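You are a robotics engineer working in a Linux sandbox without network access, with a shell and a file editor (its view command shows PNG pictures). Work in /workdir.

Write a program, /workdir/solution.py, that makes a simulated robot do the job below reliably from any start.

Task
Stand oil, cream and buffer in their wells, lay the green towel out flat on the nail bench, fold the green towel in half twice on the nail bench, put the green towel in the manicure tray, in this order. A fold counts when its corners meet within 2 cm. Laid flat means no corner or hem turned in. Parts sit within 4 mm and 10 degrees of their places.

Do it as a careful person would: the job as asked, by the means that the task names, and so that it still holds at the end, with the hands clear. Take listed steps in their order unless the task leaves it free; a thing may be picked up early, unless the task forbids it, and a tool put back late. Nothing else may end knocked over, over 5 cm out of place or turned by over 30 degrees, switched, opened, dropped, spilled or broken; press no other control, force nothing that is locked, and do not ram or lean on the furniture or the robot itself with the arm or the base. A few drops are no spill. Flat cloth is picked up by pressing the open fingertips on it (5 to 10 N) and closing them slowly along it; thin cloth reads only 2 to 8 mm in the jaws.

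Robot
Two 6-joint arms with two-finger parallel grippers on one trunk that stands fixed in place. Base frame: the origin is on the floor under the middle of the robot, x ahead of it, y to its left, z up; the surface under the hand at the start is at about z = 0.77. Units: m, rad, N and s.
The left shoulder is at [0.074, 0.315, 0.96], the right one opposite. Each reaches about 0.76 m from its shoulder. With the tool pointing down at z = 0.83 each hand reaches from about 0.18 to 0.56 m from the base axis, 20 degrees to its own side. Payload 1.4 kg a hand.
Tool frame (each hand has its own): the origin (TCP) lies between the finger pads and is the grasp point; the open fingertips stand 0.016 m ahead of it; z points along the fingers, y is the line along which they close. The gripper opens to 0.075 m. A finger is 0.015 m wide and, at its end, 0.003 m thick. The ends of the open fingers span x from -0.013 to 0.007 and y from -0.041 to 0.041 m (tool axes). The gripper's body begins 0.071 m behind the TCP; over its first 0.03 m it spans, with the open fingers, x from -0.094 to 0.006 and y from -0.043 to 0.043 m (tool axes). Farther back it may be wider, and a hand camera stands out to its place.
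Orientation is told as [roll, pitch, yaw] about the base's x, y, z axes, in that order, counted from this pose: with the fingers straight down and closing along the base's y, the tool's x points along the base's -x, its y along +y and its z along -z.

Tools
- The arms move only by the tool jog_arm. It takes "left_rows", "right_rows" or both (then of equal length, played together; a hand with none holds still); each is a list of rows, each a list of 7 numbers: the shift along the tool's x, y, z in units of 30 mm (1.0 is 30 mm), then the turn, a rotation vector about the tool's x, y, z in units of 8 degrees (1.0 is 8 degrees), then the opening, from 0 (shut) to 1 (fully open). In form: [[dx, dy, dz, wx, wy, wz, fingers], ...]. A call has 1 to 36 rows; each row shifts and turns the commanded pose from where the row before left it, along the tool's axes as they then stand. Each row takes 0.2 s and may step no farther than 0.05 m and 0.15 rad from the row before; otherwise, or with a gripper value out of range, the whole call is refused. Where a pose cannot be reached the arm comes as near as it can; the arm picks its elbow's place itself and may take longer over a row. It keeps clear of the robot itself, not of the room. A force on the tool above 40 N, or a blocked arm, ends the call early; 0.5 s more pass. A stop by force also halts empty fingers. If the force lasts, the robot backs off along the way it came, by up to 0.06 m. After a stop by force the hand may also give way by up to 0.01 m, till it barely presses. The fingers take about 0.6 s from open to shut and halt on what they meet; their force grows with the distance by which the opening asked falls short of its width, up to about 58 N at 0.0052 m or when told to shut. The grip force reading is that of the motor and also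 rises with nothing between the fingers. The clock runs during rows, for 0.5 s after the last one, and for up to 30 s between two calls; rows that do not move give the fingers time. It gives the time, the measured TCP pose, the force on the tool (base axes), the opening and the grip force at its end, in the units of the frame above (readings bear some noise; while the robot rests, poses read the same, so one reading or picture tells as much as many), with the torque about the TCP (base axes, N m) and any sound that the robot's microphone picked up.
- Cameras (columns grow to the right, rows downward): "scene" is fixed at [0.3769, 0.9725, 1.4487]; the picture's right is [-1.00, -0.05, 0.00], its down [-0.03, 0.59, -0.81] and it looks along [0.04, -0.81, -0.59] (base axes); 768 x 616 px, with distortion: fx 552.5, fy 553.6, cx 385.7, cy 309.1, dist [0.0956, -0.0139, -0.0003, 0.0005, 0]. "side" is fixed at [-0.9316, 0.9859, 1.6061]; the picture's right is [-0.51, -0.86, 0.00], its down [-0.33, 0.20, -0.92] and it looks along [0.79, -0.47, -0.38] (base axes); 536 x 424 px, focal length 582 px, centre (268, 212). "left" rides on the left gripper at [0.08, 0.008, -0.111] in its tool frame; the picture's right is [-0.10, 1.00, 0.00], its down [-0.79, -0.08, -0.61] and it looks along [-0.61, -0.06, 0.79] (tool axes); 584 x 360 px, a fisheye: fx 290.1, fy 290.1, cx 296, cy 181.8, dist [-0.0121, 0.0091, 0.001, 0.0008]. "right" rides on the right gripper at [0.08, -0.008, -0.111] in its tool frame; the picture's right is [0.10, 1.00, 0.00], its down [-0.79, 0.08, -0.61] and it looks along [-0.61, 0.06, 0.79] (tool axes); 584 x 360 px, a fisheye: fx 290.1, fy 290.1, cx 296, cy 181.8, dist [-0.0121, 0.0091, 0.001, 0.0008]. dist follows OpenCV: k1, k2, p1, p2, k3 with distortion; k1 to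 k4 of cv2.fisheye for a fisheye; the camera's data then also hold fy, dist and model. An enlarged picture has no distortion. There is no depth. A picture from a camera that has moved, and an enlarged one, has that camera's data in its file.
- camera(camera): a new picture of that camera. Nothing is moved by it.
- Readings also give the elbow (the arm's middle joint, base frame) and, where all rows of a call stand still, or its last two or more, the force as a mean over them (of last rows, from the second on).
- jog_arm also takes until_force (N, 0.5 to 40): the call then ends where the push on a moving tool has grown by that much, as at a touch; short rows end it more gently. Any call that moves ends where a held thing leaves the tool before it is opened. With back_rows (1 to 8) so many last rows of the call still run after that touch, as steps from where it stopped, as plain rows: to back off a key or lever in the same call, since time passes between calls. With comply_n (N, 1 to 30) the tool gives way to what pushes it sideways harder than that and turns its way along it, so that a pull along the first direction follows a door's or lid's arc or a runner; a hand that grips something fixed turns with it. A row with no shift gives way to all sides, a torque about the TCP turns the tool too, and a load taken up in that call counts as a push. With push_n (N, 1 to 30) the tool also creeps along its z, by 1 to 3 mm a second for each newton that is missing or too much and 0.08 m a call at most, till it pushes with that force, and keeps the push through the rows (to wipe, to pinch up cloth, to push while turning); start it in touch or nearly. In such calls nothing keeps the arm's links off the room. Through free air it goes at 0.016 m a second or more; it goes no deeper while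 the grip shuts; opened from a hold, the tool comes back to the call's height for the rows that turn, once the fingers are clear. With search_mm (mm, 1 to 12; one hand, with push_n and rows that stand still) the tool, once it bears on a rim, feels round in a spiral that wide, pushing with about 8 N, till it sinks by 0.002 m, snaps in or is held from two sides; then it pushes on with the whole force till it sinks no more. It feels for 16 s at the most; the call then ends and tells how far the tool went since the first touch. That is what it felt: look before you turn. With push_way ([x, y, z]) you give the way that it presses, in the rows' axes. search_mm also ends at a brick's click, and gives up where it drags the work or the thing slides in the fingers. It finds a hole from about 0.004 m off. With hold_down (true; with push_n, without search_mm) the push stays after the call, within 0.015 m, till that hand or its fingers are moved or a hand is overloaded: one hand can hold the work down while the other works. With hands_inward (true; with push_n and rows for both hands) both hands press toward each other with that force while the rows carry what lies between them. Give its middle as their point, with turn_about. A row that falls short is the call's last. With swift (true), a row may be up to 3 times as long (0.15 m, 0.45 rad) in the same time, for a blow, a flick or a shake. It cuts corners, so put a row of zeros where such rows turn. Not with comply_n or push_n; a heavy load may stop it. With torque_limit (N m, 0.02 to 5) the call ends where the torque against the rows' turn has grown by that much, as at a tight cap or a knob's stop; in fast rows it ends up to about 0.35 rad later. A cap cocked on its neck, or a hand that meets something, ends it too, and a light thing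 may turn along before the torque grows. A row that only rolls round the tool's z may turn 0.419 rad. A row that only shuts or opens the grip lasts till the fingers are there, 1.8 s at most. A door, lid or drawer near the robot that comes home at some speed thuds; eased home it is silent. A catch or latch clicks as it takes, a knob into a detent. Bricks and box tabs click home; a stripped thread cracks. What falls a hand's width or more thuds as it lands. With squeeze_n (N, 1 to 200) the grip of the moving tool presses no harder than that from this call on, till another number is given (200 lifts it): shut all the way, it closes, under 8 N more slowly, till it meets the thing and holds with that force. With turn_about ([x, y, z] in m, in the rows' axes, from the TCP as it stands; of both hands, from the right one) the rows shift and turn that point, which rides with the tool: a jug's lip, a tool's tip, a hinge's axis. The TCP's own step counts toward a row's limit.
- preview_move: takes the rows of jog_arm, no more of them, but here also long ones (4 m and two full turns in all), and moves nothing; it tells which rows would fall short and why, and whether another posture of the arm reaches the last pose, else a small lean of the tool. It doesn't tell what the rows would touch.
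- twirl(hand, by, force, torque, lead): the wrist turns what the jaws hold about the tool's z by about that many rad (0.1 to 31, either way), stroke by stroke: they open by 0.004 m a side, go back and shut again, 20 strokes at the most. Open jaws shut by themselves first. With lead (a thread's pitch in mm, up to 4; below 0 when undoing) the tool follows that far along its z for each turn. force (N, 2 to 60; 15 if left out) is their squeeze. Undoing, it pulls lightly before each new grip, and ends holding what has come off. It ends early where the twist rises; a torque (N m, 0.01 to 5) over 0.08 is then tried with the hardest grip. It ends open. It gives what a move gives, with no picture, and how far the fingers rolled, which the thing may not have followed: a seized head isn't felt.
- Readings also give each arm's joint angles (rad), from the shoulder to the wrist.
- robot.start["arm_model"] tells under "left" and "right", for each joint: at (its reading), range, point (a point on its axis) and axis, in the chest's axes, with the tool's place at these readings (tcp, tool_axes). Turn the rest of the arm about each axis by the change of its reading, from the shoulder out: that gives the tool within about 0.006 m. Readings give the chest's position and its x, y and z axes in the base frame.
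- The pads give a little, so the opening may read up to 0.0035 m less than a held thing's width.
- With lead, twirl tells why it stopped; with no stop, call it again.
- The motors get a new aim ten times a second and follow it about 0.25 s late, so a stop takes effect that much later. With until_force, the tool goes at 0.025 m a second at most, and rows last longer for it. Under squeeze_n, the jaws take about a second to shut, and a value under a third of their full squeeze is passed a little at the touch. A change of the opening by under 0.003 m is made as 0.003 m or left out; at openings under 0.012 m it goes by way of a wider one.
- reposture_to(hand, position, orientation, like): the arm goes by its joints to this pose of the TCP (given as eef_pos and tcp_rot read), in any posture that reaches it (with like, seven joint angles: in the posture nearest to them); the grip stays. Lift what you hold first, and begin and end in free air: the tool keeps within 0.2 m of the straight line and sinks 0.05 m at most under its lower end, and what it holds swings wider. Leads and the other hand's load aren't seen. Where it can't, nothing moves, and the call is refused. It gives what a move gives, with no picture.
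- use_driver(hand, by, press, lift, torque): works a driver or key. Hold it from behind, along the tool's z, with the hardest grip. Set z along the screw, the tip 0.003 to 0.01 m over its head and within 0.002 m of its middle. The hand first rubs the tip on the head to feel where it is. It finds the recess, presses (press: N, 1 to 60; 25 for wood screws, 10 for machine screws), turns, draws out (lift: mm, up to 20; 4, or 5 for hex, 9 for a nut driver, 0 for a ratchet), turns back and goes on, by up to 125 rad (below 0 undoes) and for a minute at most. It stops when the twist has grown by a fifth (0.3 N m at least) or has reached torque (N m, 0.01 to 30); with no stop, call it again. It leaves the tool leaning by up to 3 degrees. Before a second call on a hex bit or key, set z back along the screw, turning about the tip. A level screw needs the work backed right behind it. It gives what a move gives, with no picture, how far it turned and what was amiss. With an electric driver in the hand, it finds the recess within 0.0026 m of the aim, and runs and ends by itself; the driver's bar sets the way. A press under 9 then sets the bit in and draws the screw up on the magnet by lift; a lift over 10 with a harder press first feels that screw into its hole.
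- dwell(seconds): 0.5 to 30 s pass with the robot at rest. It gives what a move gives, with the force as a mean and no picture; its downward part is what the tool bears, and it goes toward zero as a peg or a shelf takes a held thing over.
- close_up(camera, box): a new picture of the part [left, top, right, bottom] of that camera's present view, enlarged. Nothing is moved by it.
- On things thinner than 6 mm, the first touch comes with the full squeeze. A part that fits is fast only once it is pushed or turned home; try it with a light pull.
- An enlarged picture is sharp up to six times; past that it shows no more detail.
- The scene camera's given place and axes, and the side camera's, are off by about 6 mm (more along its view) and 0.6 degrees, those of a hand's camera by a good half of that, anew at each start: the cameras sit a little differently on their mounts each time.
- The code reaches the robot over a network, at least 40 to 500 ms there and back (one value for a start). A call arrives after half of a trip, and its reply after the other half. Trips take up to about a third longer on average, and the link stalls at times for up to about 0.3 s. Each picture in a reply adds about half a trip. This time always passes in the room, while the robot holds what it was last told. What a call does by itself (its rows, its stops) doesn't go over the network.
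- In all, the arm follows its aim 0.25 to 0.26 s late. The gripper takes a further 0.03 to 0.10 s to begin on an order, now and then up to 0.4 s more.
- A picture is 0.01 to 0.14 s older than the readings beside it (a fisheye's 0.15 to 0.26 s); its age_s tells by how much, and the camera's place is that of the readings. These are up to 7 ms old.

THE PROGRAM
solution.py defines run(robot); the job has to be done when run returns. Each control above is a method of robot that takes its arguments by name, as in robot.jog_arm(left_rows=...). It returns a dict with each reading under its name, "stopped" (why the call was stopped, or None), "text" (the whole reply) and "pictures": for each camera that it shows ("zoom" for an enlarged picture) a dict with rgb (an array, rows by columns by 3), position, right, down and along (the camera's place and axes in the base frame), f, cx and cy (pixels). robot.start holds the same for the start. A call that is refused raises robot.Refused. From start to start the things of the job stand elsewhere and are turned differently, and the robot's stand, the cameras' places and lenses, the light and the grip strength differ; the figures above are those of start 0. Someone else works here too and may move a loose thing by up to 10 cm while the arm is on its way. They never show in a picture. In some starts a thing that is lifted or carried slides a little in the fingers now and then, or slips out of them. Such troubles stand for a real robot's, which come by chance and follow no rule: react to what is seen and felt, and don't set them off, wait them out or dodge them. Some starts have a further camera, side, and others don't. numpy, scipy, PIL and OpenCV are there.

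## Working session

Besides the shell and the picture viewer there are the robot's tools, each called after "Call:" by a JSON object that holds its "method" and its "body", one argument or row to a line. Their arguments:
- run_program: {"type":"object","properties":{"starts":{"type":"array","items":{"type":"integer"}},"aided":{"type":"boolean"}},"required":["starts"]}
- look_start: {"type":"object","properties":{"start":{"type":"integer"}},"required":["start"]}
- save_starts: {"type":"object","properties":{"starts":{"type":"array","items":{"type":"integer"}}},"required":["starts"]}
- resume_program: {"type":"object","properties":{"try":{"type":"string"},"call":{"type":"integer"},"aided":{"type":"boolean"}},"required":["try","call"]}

Start 0 reads:
time: 0.0
left_eef_pos: [0.214, 0.5134, 1.0108]
left_tcp_rot: [0.003, 0.007, 0.01]
left_contact_force: [0.7, 0.0, 0.2]
left_moment: [0.02, 0.01, 0.02]
left_opening: 0.075
left_gripper_force: 0.0
left_joint angles: [-0.82, 0.08, 0.0, 1.62, 1.443, 1.578, -0.81]
left_elbow: [0.088, 0.3301, 1.223]
right_eef_pos: [0.3973, -0.3025, 0.8844]
right_tcp_rot: [-0.005, -0.007, 0.005]
right_contact_force: [-1.5, -0.2, -0.8]
right_moment: [-0.02, 0.0, 0.03]
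right_opening: 0.075
right_gripper_force: 0.1
right_joint angles: [-0.003, 0.463, 0.0, 1.634, 1.038, 1.576, -0.009]
right_elbow: [0.1979, -0.3, 1.1959]
chest position: [0.0001, -0.0, 0.9601]
chest axes: [[1.0, 0.0, 0.0], [0.0, 1.0, 0.0], [0.0, 0.0, 1.0]]
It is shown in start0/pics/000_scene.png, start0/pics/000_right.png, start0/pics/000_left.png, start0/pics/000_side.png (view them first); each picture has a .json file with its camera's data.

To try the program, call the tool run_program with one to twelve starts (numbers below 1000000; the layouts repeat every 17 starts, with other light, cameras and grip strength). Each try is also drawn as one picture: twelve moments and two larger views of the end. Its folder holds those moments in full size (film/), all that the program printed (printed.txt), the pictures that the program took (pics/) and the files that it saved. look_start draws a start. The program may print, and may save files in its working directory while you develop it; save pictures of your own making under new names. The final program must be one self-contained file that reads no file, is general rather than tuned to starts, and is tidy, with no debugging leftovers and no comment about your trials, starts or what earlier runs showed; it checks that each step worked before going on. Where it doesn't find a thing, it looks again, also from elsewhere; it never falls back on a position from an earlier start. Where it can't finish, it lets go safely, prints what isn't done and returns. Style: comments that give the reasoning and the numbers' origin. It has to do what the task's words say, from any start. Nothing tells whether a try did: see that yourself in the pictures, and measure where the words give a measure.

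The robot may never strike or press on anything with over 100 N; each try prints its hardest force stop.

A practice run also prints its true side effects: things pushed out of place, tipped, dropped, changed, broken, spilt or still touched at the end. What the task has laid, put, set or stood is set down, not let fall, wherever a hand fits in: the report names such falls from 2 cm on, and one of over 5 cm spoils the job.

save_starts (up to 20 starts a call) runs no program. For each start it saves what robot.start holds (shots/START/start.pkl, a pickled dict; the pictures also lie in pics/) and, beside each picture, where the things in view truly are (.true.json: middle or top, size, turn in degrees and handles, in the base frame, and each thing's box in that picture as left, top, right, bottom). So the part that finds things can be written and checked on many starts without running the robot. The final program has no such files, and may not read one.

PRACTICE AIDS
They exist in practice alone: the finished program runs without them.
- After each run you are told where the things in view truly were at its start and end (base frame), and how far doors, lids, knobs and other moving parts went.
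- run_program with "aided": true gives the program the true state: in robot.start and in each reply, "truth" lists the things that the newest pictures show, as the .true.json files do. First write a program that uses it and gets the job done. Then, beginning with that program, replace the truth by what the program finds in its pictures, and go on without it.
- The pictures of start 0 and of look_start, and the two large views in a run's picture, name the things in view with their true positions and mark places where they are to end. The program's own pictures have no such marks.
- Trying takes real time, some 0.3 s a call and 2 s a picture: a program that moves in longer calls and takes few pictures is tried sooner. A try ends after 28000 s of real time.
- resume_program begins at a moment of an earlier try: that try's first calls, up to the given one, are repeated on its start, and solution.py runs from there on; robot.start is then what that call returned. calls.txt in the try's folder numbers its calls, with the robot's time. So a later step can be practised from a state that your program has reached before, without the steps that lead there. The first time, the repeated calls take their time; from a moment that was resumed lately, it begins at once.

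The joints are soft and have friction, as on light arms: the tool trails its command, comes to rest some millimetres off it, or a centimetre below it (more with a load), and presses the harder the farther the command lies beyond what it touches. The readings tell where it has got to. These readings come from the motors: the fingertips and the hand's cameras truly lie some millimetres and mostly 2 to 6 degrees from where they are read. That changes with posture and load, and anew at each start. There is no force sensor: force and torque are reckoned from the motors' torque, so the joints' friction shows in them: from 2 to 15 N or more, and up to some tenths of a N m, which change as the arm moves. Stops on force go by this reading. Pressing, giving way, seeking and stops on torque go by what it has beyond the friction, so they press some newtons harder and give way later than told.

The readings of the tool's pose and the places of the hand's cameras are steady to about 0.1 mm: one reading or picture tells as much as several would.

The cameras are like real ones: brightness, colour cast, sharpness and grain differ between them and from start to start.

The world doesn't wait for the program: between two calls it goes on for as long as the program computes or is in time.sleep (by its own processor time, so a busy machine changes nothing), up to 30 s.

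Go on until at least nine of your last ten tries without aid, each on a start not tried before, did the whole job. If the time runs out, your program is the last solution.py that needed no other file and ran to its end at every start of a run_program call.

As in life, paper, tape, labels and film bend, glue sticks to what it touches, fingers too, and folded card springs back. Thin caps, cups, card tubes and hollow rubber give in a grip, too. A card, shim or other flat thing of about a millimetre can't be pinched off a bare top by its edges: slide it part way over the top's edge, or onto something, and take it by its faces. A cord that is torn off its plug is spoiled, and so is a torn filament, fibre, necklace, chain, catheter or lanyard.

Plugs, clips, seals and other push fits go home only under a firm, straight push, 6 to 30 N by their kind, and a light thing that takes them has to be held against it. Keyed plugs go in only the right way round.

```bash
cd /workdir; ls -laR . | head -50; cat start0/pics/*.json; nproc; free -g; python3 -c "import cv2, scipy, numpy, sys; print(cv2.__version__, scipy.__version__, numpy.__version__, sys.version)"; pip list 2>/dev/null
```

```text
.:
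total 16
drwxr-xr-x  4 agent agent 4096 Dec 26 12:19 .
drwxr-xr-x 22 root  root  4096 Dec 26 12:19 ..
drwxr-xr-x  2 agent agent 4096 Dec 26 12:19 pics
drwxr-xr-x  3 agent agent 4096 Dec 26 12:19 start0

./pics:
total 8
drwxr-xr-x 2 agent agent 4096 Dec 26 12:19 .
drwxr-xr-x 4 agent agent 4096 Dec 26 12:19 ..

./start0:
total 12
drwxr-xr-x 3 agent agent 4096 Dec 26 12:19 .
drwxr-xr-x 4 agent agent 4096 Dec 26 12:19 ..
drwxr-xr-x 2 agent agent 4096 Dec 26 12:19 pics

./start0/pics:
total 1736
drwxr-xr-x 2 agent agent   4096 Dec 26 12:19 .
drwxr-xr-x 3 agent agent   4096 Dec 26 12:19 ..
-rw-r--r-- 1 agent agent    274 Jan  1  1970 000_left.json
-rw-r--r-- 1 agent agent 345683 Jan  1  1970 000_left.png
-rw-r--r-- 1 agent agent    275 Jan  1  1970 000_right.json
-rw-r--r-- 1 agent agent 308846 Jan  1  1970 000_right.png
-rw-r--r-- 1 agent agent    278 Jan  1  1970 000_scene.json
-rw-r--r-- 1 agent agent 711380 Jan  1  1970 000_scene.png
-rw-r--r-- 1 agent agent    200 Jan  1  1970 000_side.json
-rw-r--r-- 1 agent agent 380253 Jan  1  1970 000_side.png
{"position": [0.1338, 0.5199, 1.1225], "right": [0.0859, 0.9963, 0.0016], "down": [0.7921, -0.0693, 0.6064], "along": [0.6043, -0.0508, -0.7952], "f": 290.1, "cx": 296.0, "cy": 181.8, "fy": 290.1, "dist": [-0.0121, 0.0091, 0.001, 0.0008], "model": "fisheye", "age_s": 0.169}{"position": [0.3172, -0.3095, 0.9949], "right": [-0.1036, 0.9946, -0.0072], "down": [0.7828, 0.0859, 0.6163], "along": [0.6136, 0.0582, -0.7875], "f": 290.1, "cx": 296.0, "cy": 181.8, "fy": 290.1, "dist": [-0.0121, 0.0091, 0.001, 0.0008], "model": "fisheye", "age_s": 0.229}{"position": [0.3769, 0.9725, 1.4487], "right": [-0.9987, -0.0511, 0.0], "down": [-0.0302, 0.5893, -0.8074], "along": [0.0413, -0.8063, -0.5901], "f": 552.5, "cx": 385.7, "cy": 309.1, "fy":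 553.6, "dist": [0.0956, -0.0139, -0.0003, 0.0005, 0], "model": "radial", "age_s": 0.129}{"position": [-0.9316, 0.9859, 1.6061], "right": [-0.5112, -0.8595, 0.0], "down": [-0.3295, 0.1959, -0.9236], "along": [0.7938, -0.4721, -0.3833], "f": 582.5, "cx": 268.0, "cy": 212.0, "age_s": 0.116}2
               total        used        free      shared  buff/cache   available
Mem:               3           0           3           0           0           3
Swap:              0           0           0
4.12.0 1.16.1 2.3.5 3.13.15 (main, Aug  5 2026, 12:25:43) [GCC 15.3.0]
```

View /workdir/start0/pics/000_scene.png

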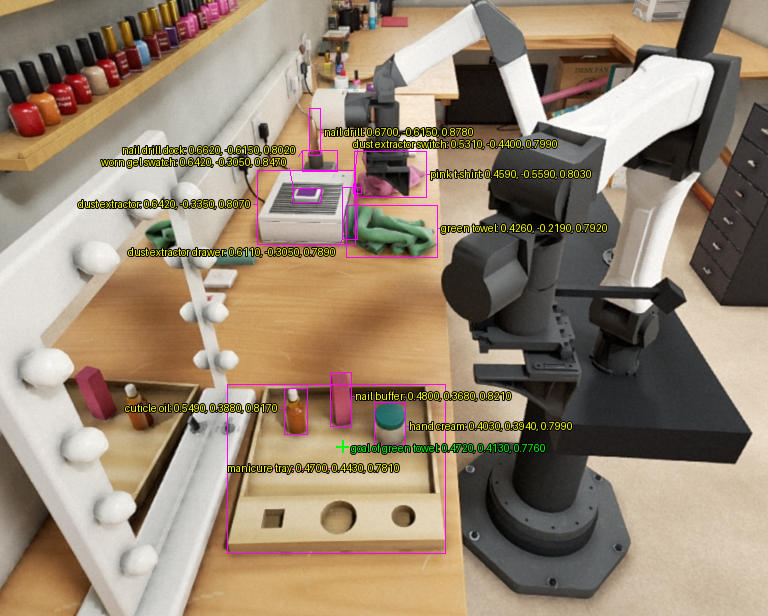

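View /workdir/start0/pics/000_right.png

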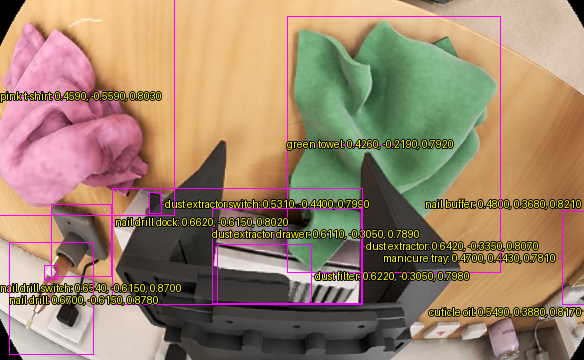

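View /workdir/start0/pics/000_left.png

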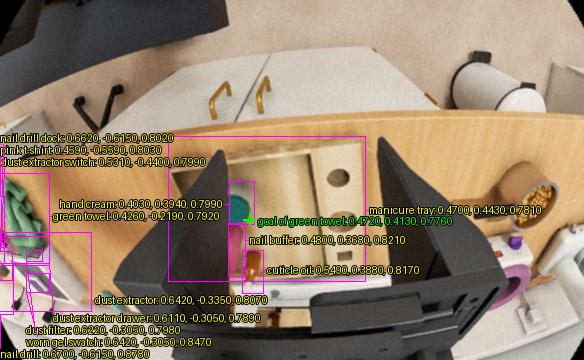

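View /workdir/start0/pics/000_side.png

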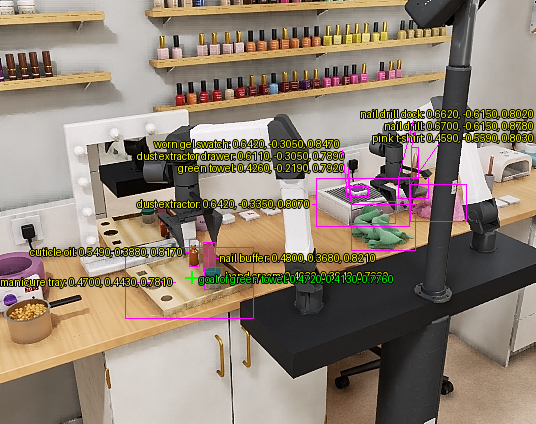

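Call:
{"method": "save_starts", "body": {
  "starts": [0,1,2,3,4,5,6,7,8,9,10,11,12,13,14,15,16]
}}

```text
shots/0: start.pkl, pics/000_scene.true.json, pics/000_right.true.json, pics/000_left.true.json, pics/000_side.true.json
shots/1: start.pkl, pics/000_scene.true.json, pics/000_right.true.json, pics/000_left.true.json, pics/000_side.true.json
shots/2: start.pkl, pics/000_scene.true.json, pics/000_right.true.json, pics/000_left.true.json, pics/000_side.true.json
shots/3: start.pkl, pics/000_scene.true.json, pics/000_right.true.json, pics/000_left.true.json, pics/000_side.true.json
shots/4: start.pkl, pics/000_scene.true.json, pics/000_right.true.json, pics/000_left.true.json, pics/000_side.true.json
shots/5: start.pkl, pics/000_scene.true.json, pics/000_right.true.json, pics/000_left.true.json, pics/000_side.true.json
shots/6: start.pkl, pics/000_scene.true.json, pics/000_right.true.json, pics/000_left.true.json, pics/000_side.true.json
shots/7: start.pkl, pics/000_scene.true.json, pics/000_right.true.json, pics/000_left.true.json, pics/000_side.true.json
shots/8: start.pkl, pics/000_scene.true.json, pics/000_right.true.json, pics/000_left.true.json, pics/000_side.true.json
shots/9: start.pkl, pics/000_scene.true.json, pics/000_right.true.json, pics/000_left.true.json, pics/000_side.true.json
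shots/10: start.pkl, pics/000_scene.true.json, pics/000_right.true.json, pics/000_left.true.json, pics/000_side.true.json
shots/11: start.pkl, pics/000_scene.true.json, pics/000_right.true.json, pics/000_left.true.json, pics/000_side.true.json
shots/12: start.pkl, pics/000_scene.true.json, pics/000_right.true.json, pics/000_left.true.json, pics/000_side.true.json
shots/13: start.pkl, pics/000_scene.true.json, pics/000_right.true.json, pics/000_left.true.json, pics/000_side.true.json
shots/14: start.pkl, pics/000_scene.true.json, pics/000_right.true.json, pics/000_left.true.json, pics/000_side.true.json
shots/15: start.pkl, pics/000_scene.true.json, pics/000_right.true.json, pics/000_left.true.json, pics/000_side.true.json
shots/16: start.pkl, pics/000_scene.true.json, pics/000_right.true.json, pics/000_left.true.json, pics/000_side.true.json
```

```bash
cd /workdir; ls shots/0 shots/0/pics; cat shots/0/pics/000_scene.true.json; echo; python3 -c "
import pickle, numpy as np
s=pickle.load(open('shots/0/start.pkl','rb'))
for k,v in s.items():
    if k=='pictures':
        for c,p in v.items(): print(c,{a:(b.shape if a=='rgb' else b) for a,b in p.items()})
    else: print(k, repr(v))
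"
```

```text
shots/0:
pics
start.pkl

shots/0/pics:
000_left.json
000_left.png
000_left.true.json
000_right.json
000_right.png
000_right.true.json
000_scene.json
000_scene.png
000_scene.true.json
000_side.json
000_side.png
000_side.true.json
{"time_s": 0.0, "things": [{"name": "manicure tray", "centre": [0.47, 0.443, 0.781], "size": [0.272, 0.276, 0.022], "yaw": 4.0, "tilt": 0, "foot_top_z": [0.77, 0.792], "box": [227, 384, 445, 553]}, {"name": "cuticle oil", "centre": [0.549, 0.388, 0.817], "size": [0.03, 0.03, 0.082], "yaw": 14.0, "tilt": 0, "foot_top_z": [0.776, 0.858], "box": [284, 388, 307, 434]}, {"name": "hand cream", "centre": [0.403, 0.394, 0.799], "size": [0.047, 0.047, 0.046], "yaw": -11.0, "tilt": 0, "foot_top_z": [0.776, 0.822], "box": [374, 402, 405, 445]}, {"name": "nail buffer", "centre": [0.48, 0.368, 0.821], "size": [0.025, 0.025, 0.09], "yaw": 16.0, "tilt": 0, "foot_top_z": [0.776, 0.866], "box": [330, 372, 351, 426]}, {"name": "green towel", "centre": [0.426, -0.219, 0.792], "corners": [[0.344, -0.318, 0.773], [0.526, -0.29, 0.826], [0.487, -0.164, 0.776], [0.337, -0.161, 0.806]], "top_z": 0.842, "own_corners": [[0.457, -0.149, 0.773], [0.317, -0.203, 0.773], [0.344, -0.318, 0.773], [0.535, -0.262, 0.842]], "lies_open": 0.26, "box": [346, 205, 437, 257]}, {"name": "nail bench", "top": [0.522, 0.065, 0.77], "size": [1.4, 0.43], "yaw": -90.0}, {"name": "manicure tray", "top": [0.472, 0.413, 0.776], "size": [0.26, 0.204], "yaw": 4.0}, {"name": "dust extractor switch", "centre": [0.531, -0.44, 0.799], "handles": [[0.526, -0.44, 0.798]], "moves": "turns", "axis": [0.0, 1.0, 0.0], "pivot": [0.542, -0.44, 0.803], "now": -18.0, "shut_open": [-18.0, 18.0], "box": [353, 187, 361, 193]}, {"name": "dust extractor drawer", "centre": [0.611, -0.305, 0.789], "handles":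 [[0.527, -0.305, 0.804]], "moves": "slides", "axis": [-1.0, 0.0, 0.0], "now": -0.0, "shut_open": [0.0, 0.16], "box": [342, 187, 357, 239]}, {"name": "dust filter", "centre": [0.622, -0.305, 0.798], "size": [0.12, 0.09, 0.034], "yaw": -90.0, "tilt": 0, "foot_top_z": [0.781, 0.815]}, {"name": "worn gel swatch", "centre": [0.642, -0.305, 0.847], "size": [0.06, 0.06, 0.014], "yaw": -90.0, "tilt": 0, "foot_top_z": [0.84, 0.854], "box": [293, 188, 321, 202]}, {"name": "pink t-shirt", "centre": [0.459, -0.559, 0.803], "corners": [[0.413, -0.656, 0.772], [0.546, -0.497, 0.784], [0.502, -0.457, 0.771], [0.342, -0.605, 0.781]], "top_z": 0.885, "own_corners": [[0.45, -0.479, 0.771], [0.461, -0.55, 0.771], [0.359, -0.607, 0.771], [0.531, -0.503, 0.771]], "lies_open": 0.2, "neck": [0.435, -0.644, 0.775], "box": [354, 151, 426, 197]}, {"name": "dust extractor", "centre": [0.642, -0.335, 0.807], "size": [0.28, 0.2, 0.075], "yaw": -90.0, "tilt": 0, "foot_top_z": [0.77, 0.845], "box": [257, 170, 355, 244]}, {"name": "nail drill switch", "centre": [0.654, -0.615, 0.87], "handles": [[0.652, -0.615, 0.87]], "moves": "slides", "axis": [0.0, 0.0, 1.0], "now": -0.0, "shut_open": [0.0, 0.012]}, {"name": "nail drill", "centre": [0.67, -0.615, 0.878], "size": [0.026, 0.025, 0.167], "yaw": -90.0, "tilt": 0, "foot_top_z": [0.795, 0.962], "box": [309, 108, 320, 155]}, {"name": "nail drill dock", "centre": [0.662, -0.615, 0.802], "size": [0.09, 0.1, 0.065], "yaw": -90.0, "tilt": 0, "foot_top_z": [0.77, 0.835], "box": [302, 150, 337, 171]}]}
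stopped None
text 'time: 0.0\nleft_eef_pos: [0.214, 0.5134, 1.0108]\nleft_tcp_rot: [0.003, 0.007, 0.01]\nleft_contact_force: [0.7, 0.0, 0.2]\nleft_moment: [0.02, 0.01, 0.02]\nleft_opening: 0.075\nleft_gripper_force: 0.0\nleft_joint angles: [-0.82, 0.08, 0.0, 1.62, 1.443, 1.578, -0.81]\nleft_elbow: [0.088, 0.3301, 1.223]\nright_eef_pos: [0.3973, -0.3025, 0.8844]\nright_tcp_rot: [-0.005, -0.007, 0.005]\nright_contact_force: [-1.5, -0.2, -0.8]\nright_moment: [-0.02, 0.0, 0.03]\nright_opening: 0.075\nright_gripper_force: 0.1\nright_joint angles: [-0.003, 0.463, 0.0, 1.634, 1.038, 1.576, -0.009]\nright_elbow: [0.1979, -0.3, 1.1959]\nchest position: [0.0001, -0.0, 0.9601]\nchest axes: [[1.0, 0.0, 0.0], [0.0, 1.0, 0.0], [0.0, 0.0, 1.0]]'
time 0.0
left_eef_pos [0.214, 0.5134, 1.0108]
left_tcp_rot [0.003, 0.007, 0.01]
left_contact_force [0.7, 0.0, 0.2]
left_moment [0.02, 0.01, 0.02]
left_opening 0.075
left_gripper_force 0.0
left_joint angles [-0.82, 0.08, 0.0, 1.62, 1.443, 1.578, -0.81]
left_elbow [0.088, 0.3301, 1.223]
right_eef_pos [0.3973, -0.3025, 0.8844]
right_tcp_rot [-0.005, -0.007, 0.005]
right_contact_force [-1.5, -0.2, -0.8]
right_moment [-0.02, 0.0, 0.03]
right_opening 0.075
right_gripper_force 0.1
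right_joint angles [-0.003, 0.463, 0.0, 1.634, 1.038, 1.576, -0.009]
right_elbow [0.1979, -0.3, 1.1959]
chest position [0.0001, -0.0, 0.9601]
chest axes [[1.0, 0.0, 0.0], [0.0, 1.0, 0.0], [0.0, 0.0, 1.0]]
scene {'position': array([0.3769, 0.9725, 1.4487]), 'right': array([-0.9987, -0.0511,  0.    ]), 'down': array([-0.0302,  0.5893, -0.8074]), 'along': array([ 0.0413, -0.8063, -0.5901]), 'f': 552.5, 'cx': 385.7, 'cy': 309.1, 'fy': 553.6, 'dist': array([ 0.0956, -0.0139, -0.0003,  0.0005,  0.    ]), 'model': 'radial', 'age_s': 0.129, 'rgb': (616, 768, 3)}
right {'position': array([ 0.3172, -0.3095,  0.9949]), 'right': array([-0.1036,  0.9946, -0.0072]), 'down': array([0.7828, 0.0859, 0.6163]), 'along': array([ 0.6136,  0.0582, -0.7875]), 'f': 290.1, 'cx': 296.0, 'cy': 181.8, 'fy': 290.1, 'dist': array([-0.0121,  0.0091,  0.001 ,  0.0008]), 'model': 'fisheye', 'age_s': 0.229, 'rgb': (360, 584, 3)}
left {'position': array([0.1338, 0.5199, 1.1225]), 'right': array([0.0859, 0.9963, 0.0016]), 'down': array([ 0.7921, -0.0693,  0.6064]), 'along': array([ 0.6043, -0.0508, -0.7952]), 'f': 290.1, 'cx': 296.0, 'cy': 181.8, 'fy': 290.1, 'dist': array([-0.0121,  0.0091,  0.001 ,  0.0008]), 'model': 'fisheye', 'age_s': 0.169, 'rgb': (360, 584, 3)}
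side {'position': array([-0.9316,  0.9859,  1.6061]), 'right': array([-0.5112, -0.8595,  0.    ]), 'down': array([-0.3295,  0.1959, -0.9236]), 'along': array([ 0.7938, -0.4721, -0.3833]), 'f': 582.5, 'cx': 268.0, 'cy': 212.0, 'age_s': 0.116, 'rgb': (424, 536, 3)}
arm_model {'left': {'at': [-0.82013, 0.08063, 0.0, 1.62001, 1.44321, 1.57743, -0.80948], 'range': [[-2.58309, 3.01942], [-1.53589, 2.05949], [0.0, 0.0], [0.03491, 3.05433], [-1.53589, 1.53589], [0.03491, 3.10669], [-2.05949, 2.05949]], 'point': [[0.06, 0.3, -0.0409], [0.0737, 0.3146, 0.0], [0.0737, 0.3146, 0.0], [0.0882, 0.3302, 0.2631], [0.2592, 0.5135, 0.2909], [0.286, 0.5423, 0.2168], [0.2588, 0.5135, 0.1816]], 'axis': [[0.0, 0.0, -1.0], [-0.7313, 0.6821, 0.0], [0.0, 0.0, 0.0], [-0.7313, 0.6821, 0.0], [-0.7313, 0.6821, 0.0], [0.6821, 0.7313, -0.0021], [0.0063, -0.003, 1.0]], 'slides': [False, False, False, False, False, False, False], 'tcp': [0.214, 0.5134, 0.0509], 'tool_axes': [[-0.9999, -0.0107, 0.0063], [-0.0107, 0.9999, 0.003], [-0.0063, 0.003, -1.0]]}, 'right': {'at': [-0.00349, 0.46269, 0.0, 1.63433, 1.03795, 1.57673, -0.00855], 'range': [[-2.58309, 3.01942], [-1.53589, 2.05949], [0.0, 0.0], [0.03491, 3.05433], [-1.53589, 1.53589], [0.03491, 3.10669], [-2.05949, 2.05949]], 'point': [[0.06, -0.3, -0.0409], [0.08, -0.3, 0.0], [0.08, -0.3, 0.0], [0.1978, -0.3004, 0.2362], [0.4398, -0.3013, 0.1651], [0.4798, -0.3014, 0.0913], [0.4406, -0.3015, 0.0558]], 'axis': [[0.0, 0.0, 1.0], [0.0034, 1.0, 0.0], [0.0, 0.0, 0.0], [0.0034, 1.0, 0.0], [0.0034, 1.0, 0.0], [-1.0, 0.0034, -0.0066], [0.0066, -0.006, -1.0]], 'slides': [False, False, False, False, False, False, False], 'tcp': [0.3974, -0.3025, -0.0755], 'tool_axes': [[-1.0, -0.0052, -0.0066], [-0.0051, 1.0, -0.006], [0.0066, -0.006, -1.0]]}}
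```

```bash
cd /workdir; mkdir -p v; python3 -c "
from PIL import Image
import numpy as np
for part,(a,b) in enumerate([(0,6),(6,12),(12,17)]):
    W=Image.new('RGB',(768*3,616*2))
    for i in range(a,b):
        im=Image.open(f'shots/{i}/pics/000_scene.png')
        print(i,im.size)
        W.paste(im,(((i-a)%3)*768,((i-a)//3)*616))
    W.save(f'v/scenes{part}.png')
"
```

```text
0 (768, 616)
1 (768, 616)
2 (768, 616)
3 (768, 616)
4 (768, 616)
5 (768, 616)
6 (768, 616)
7 (768, 616)
8 (768, 616)
9 (768, 616)
10 (768, 616)
11 (768, 616)
12 (768, 616)
13 (768, 616)
14 (768, 616)
15 (768, 616)
16 (768, 616)
```

View /workdir/v/scenes0.png

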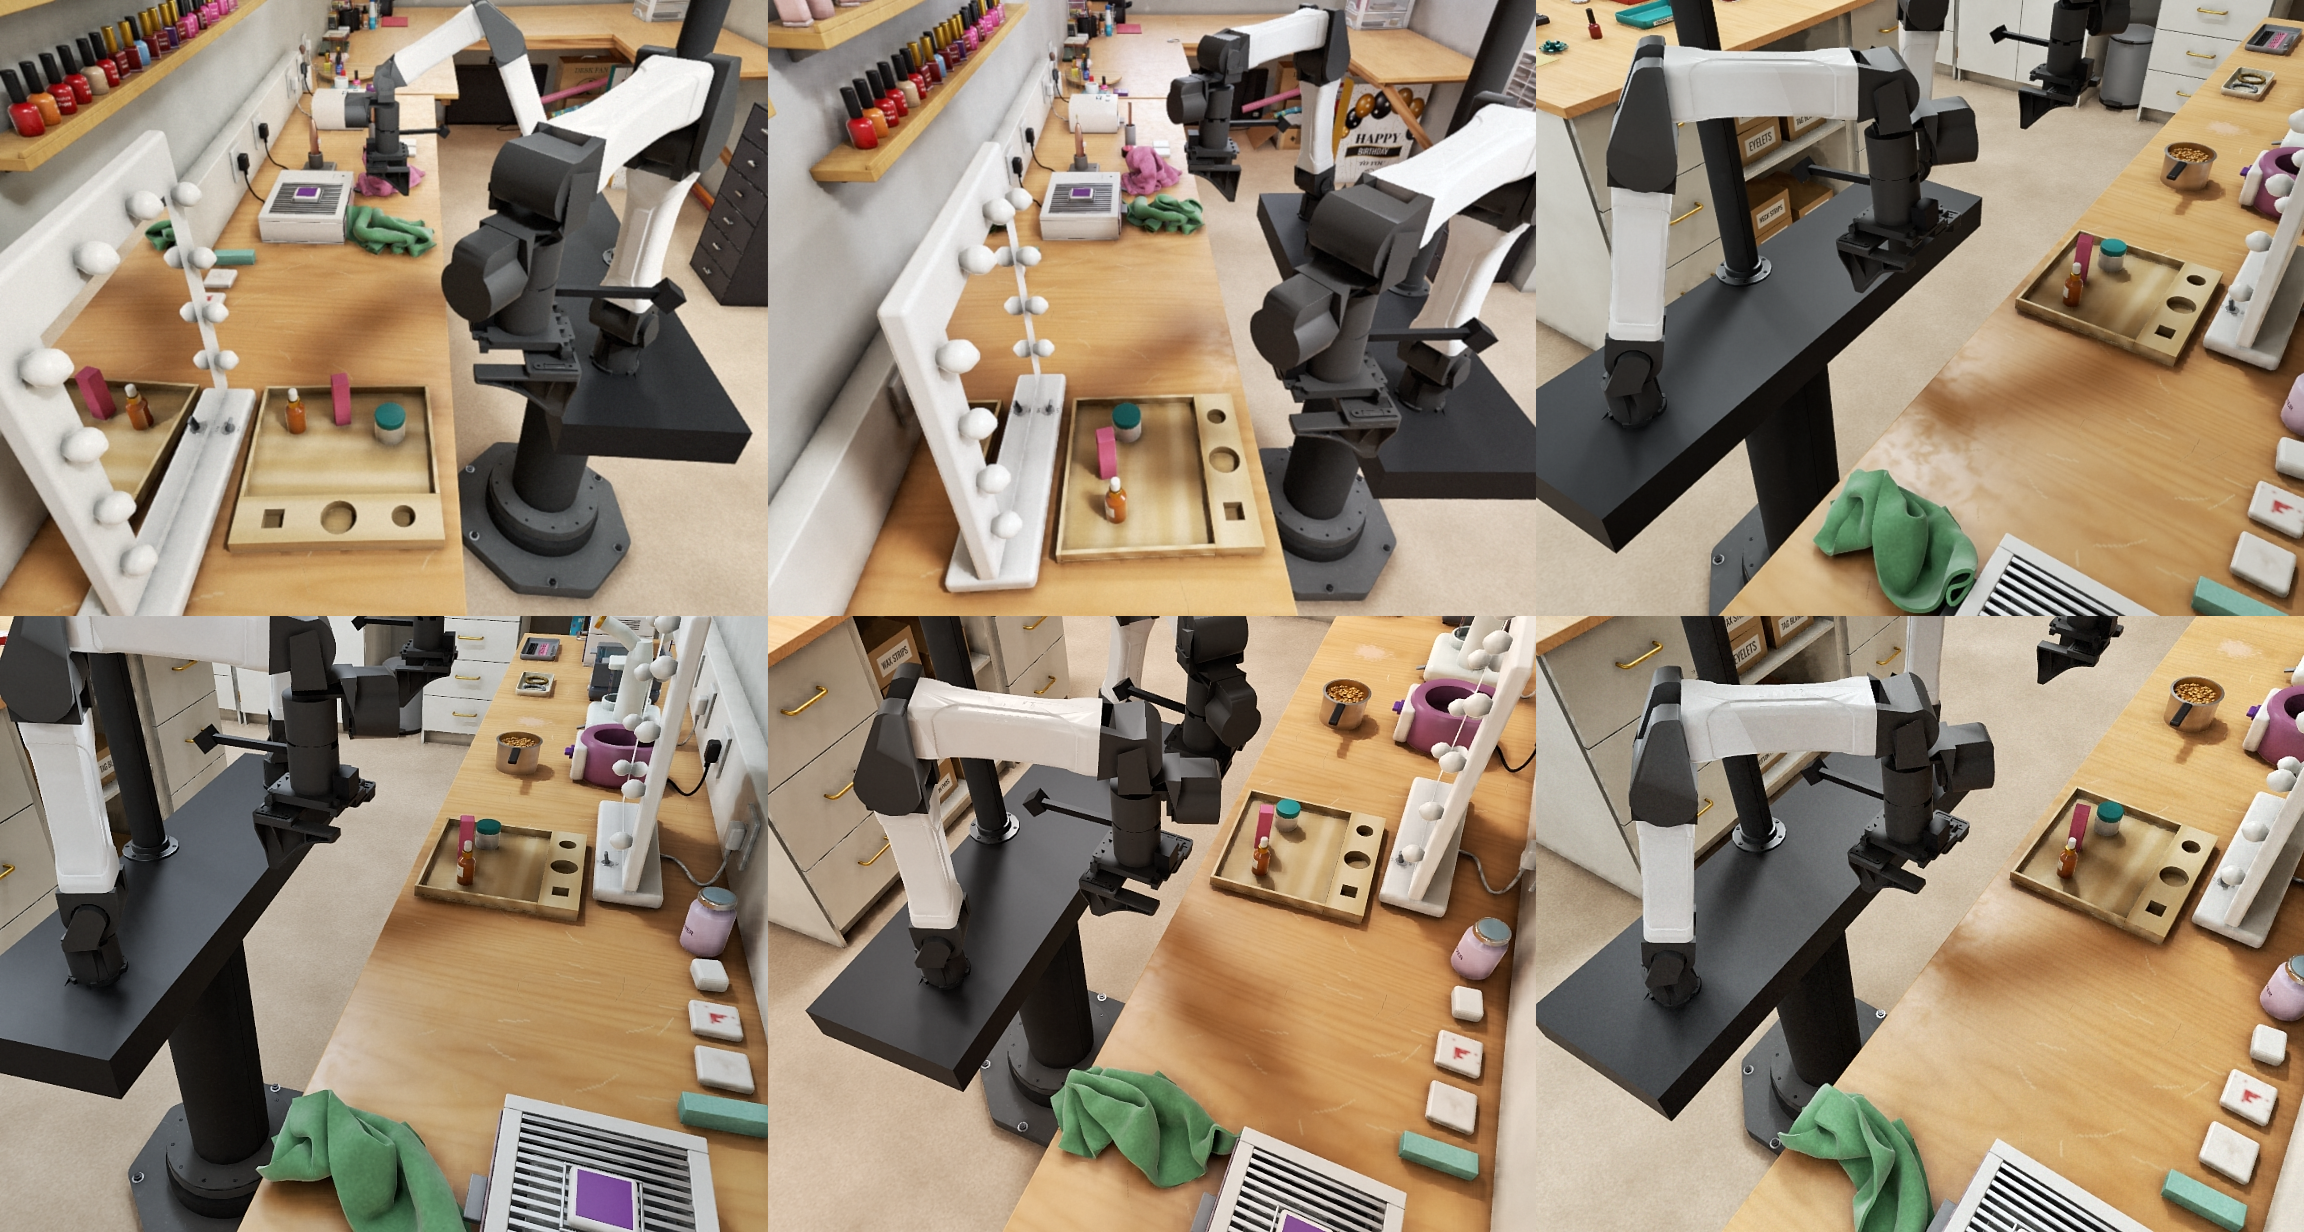

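View /workdir/v/scenes1.png

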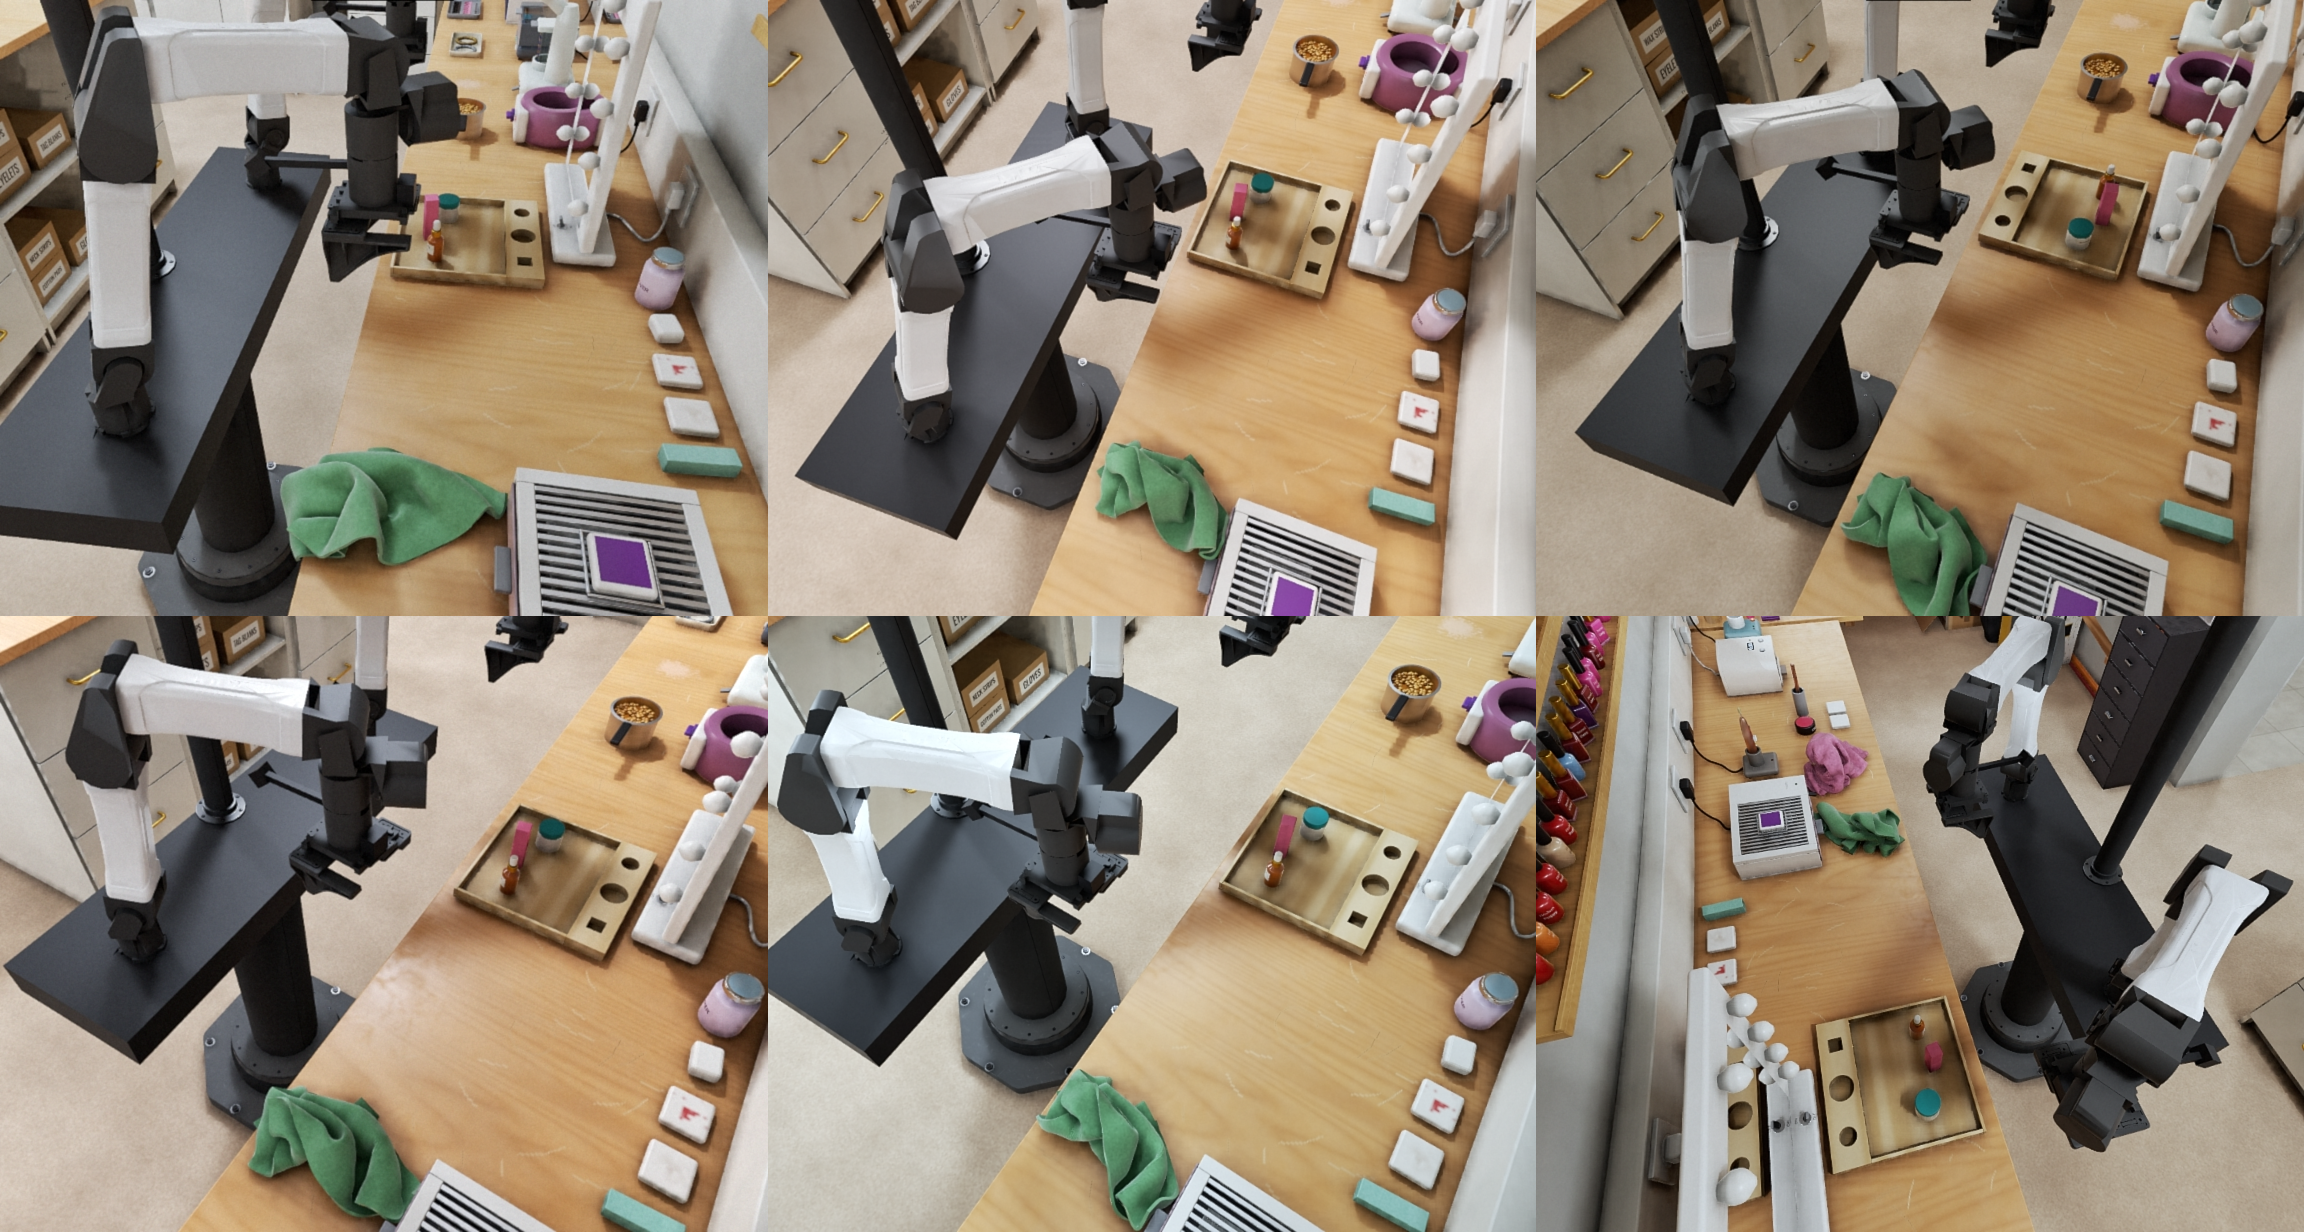

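View /workdir/v/scenes2.png

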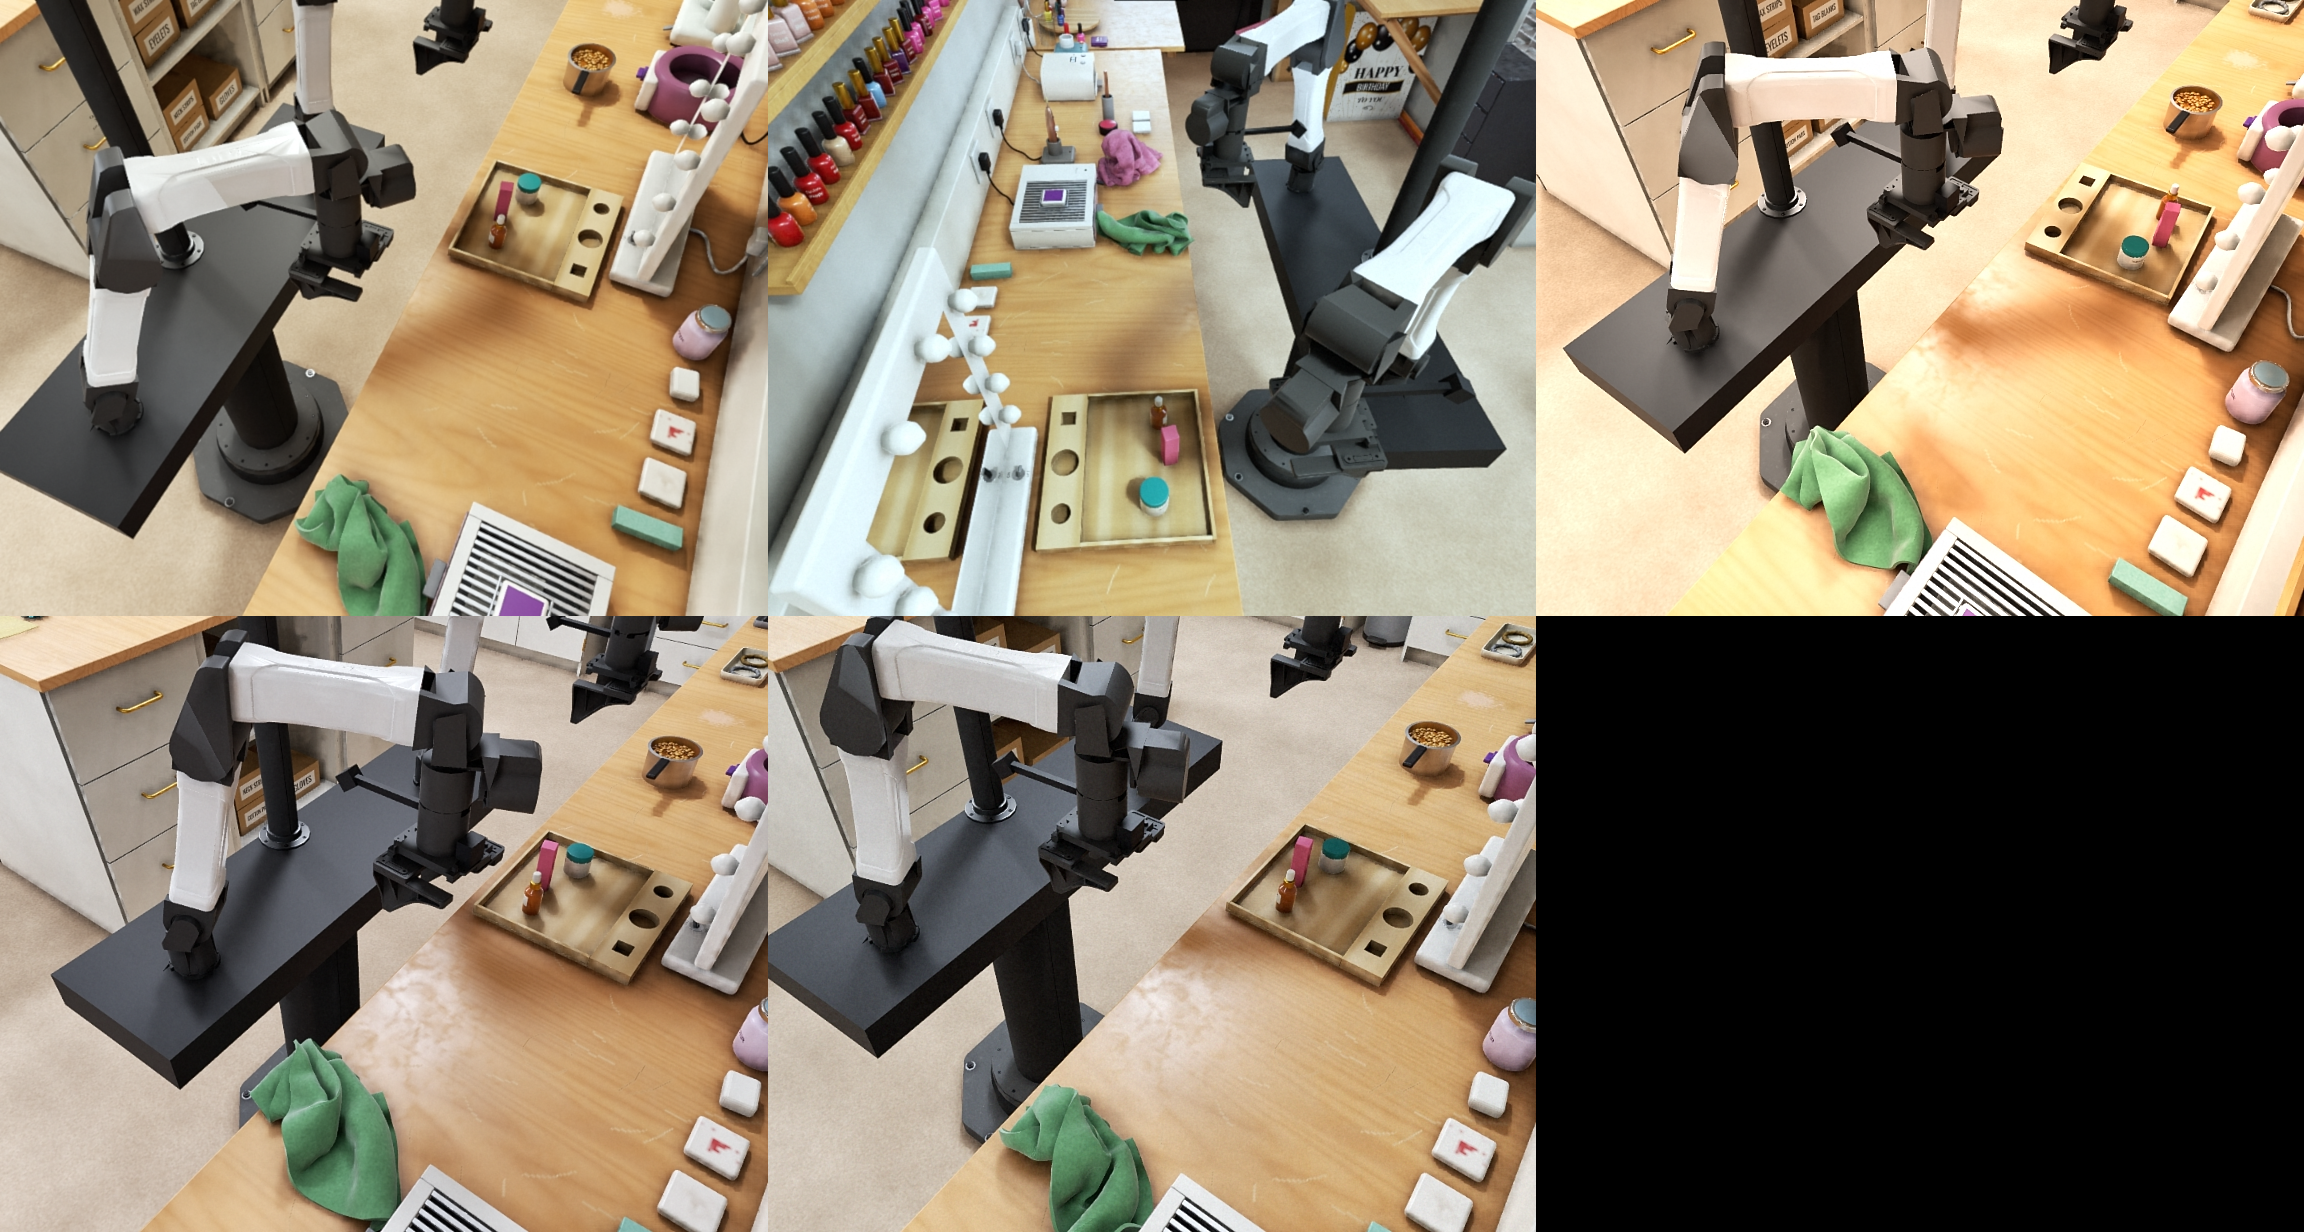

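```bash
cd /workdir; python3 -c "
import json,pickle
for i in range(17):
    t=json.load(open(f'shots/{i}/pics/000_scene.true.json'))
    s=pickle.load(open(f'shots/{i}/start.pkl','rb'))
    print('==',i, s['left_eef_pos'], s['right_eef_pos'], s['chest position'], s['scene']['position'], s['scene']['along'], s['scene']['f'], 'side' in s, list(s.get('pictures',{}).keys()))
    for th in t['things']:
        if th['name'] in ('manicure tray','cuticle oil','hand cream','nail buffer','green towel','nail bench','dust extractor') or 'corners' in th:
            print('   ',th['name'],{k:v for k,v in th.items() if k in('centre','top','size','yaw','top_z')})
"
```

```text
Traceback (most recent call last):
  File "<string>", line 6, in <module>
    print('==',i, s['left_eef_pos'], s['right_eef_pos'], s['chest position'], s['scene']['position'], s['scene']['along'], s['scene']['f'], 'side' in s, list(s.get('pictures',{}).keys()))
                                                                              ~^^^^^^^^^
KeyError: 'scene'
```

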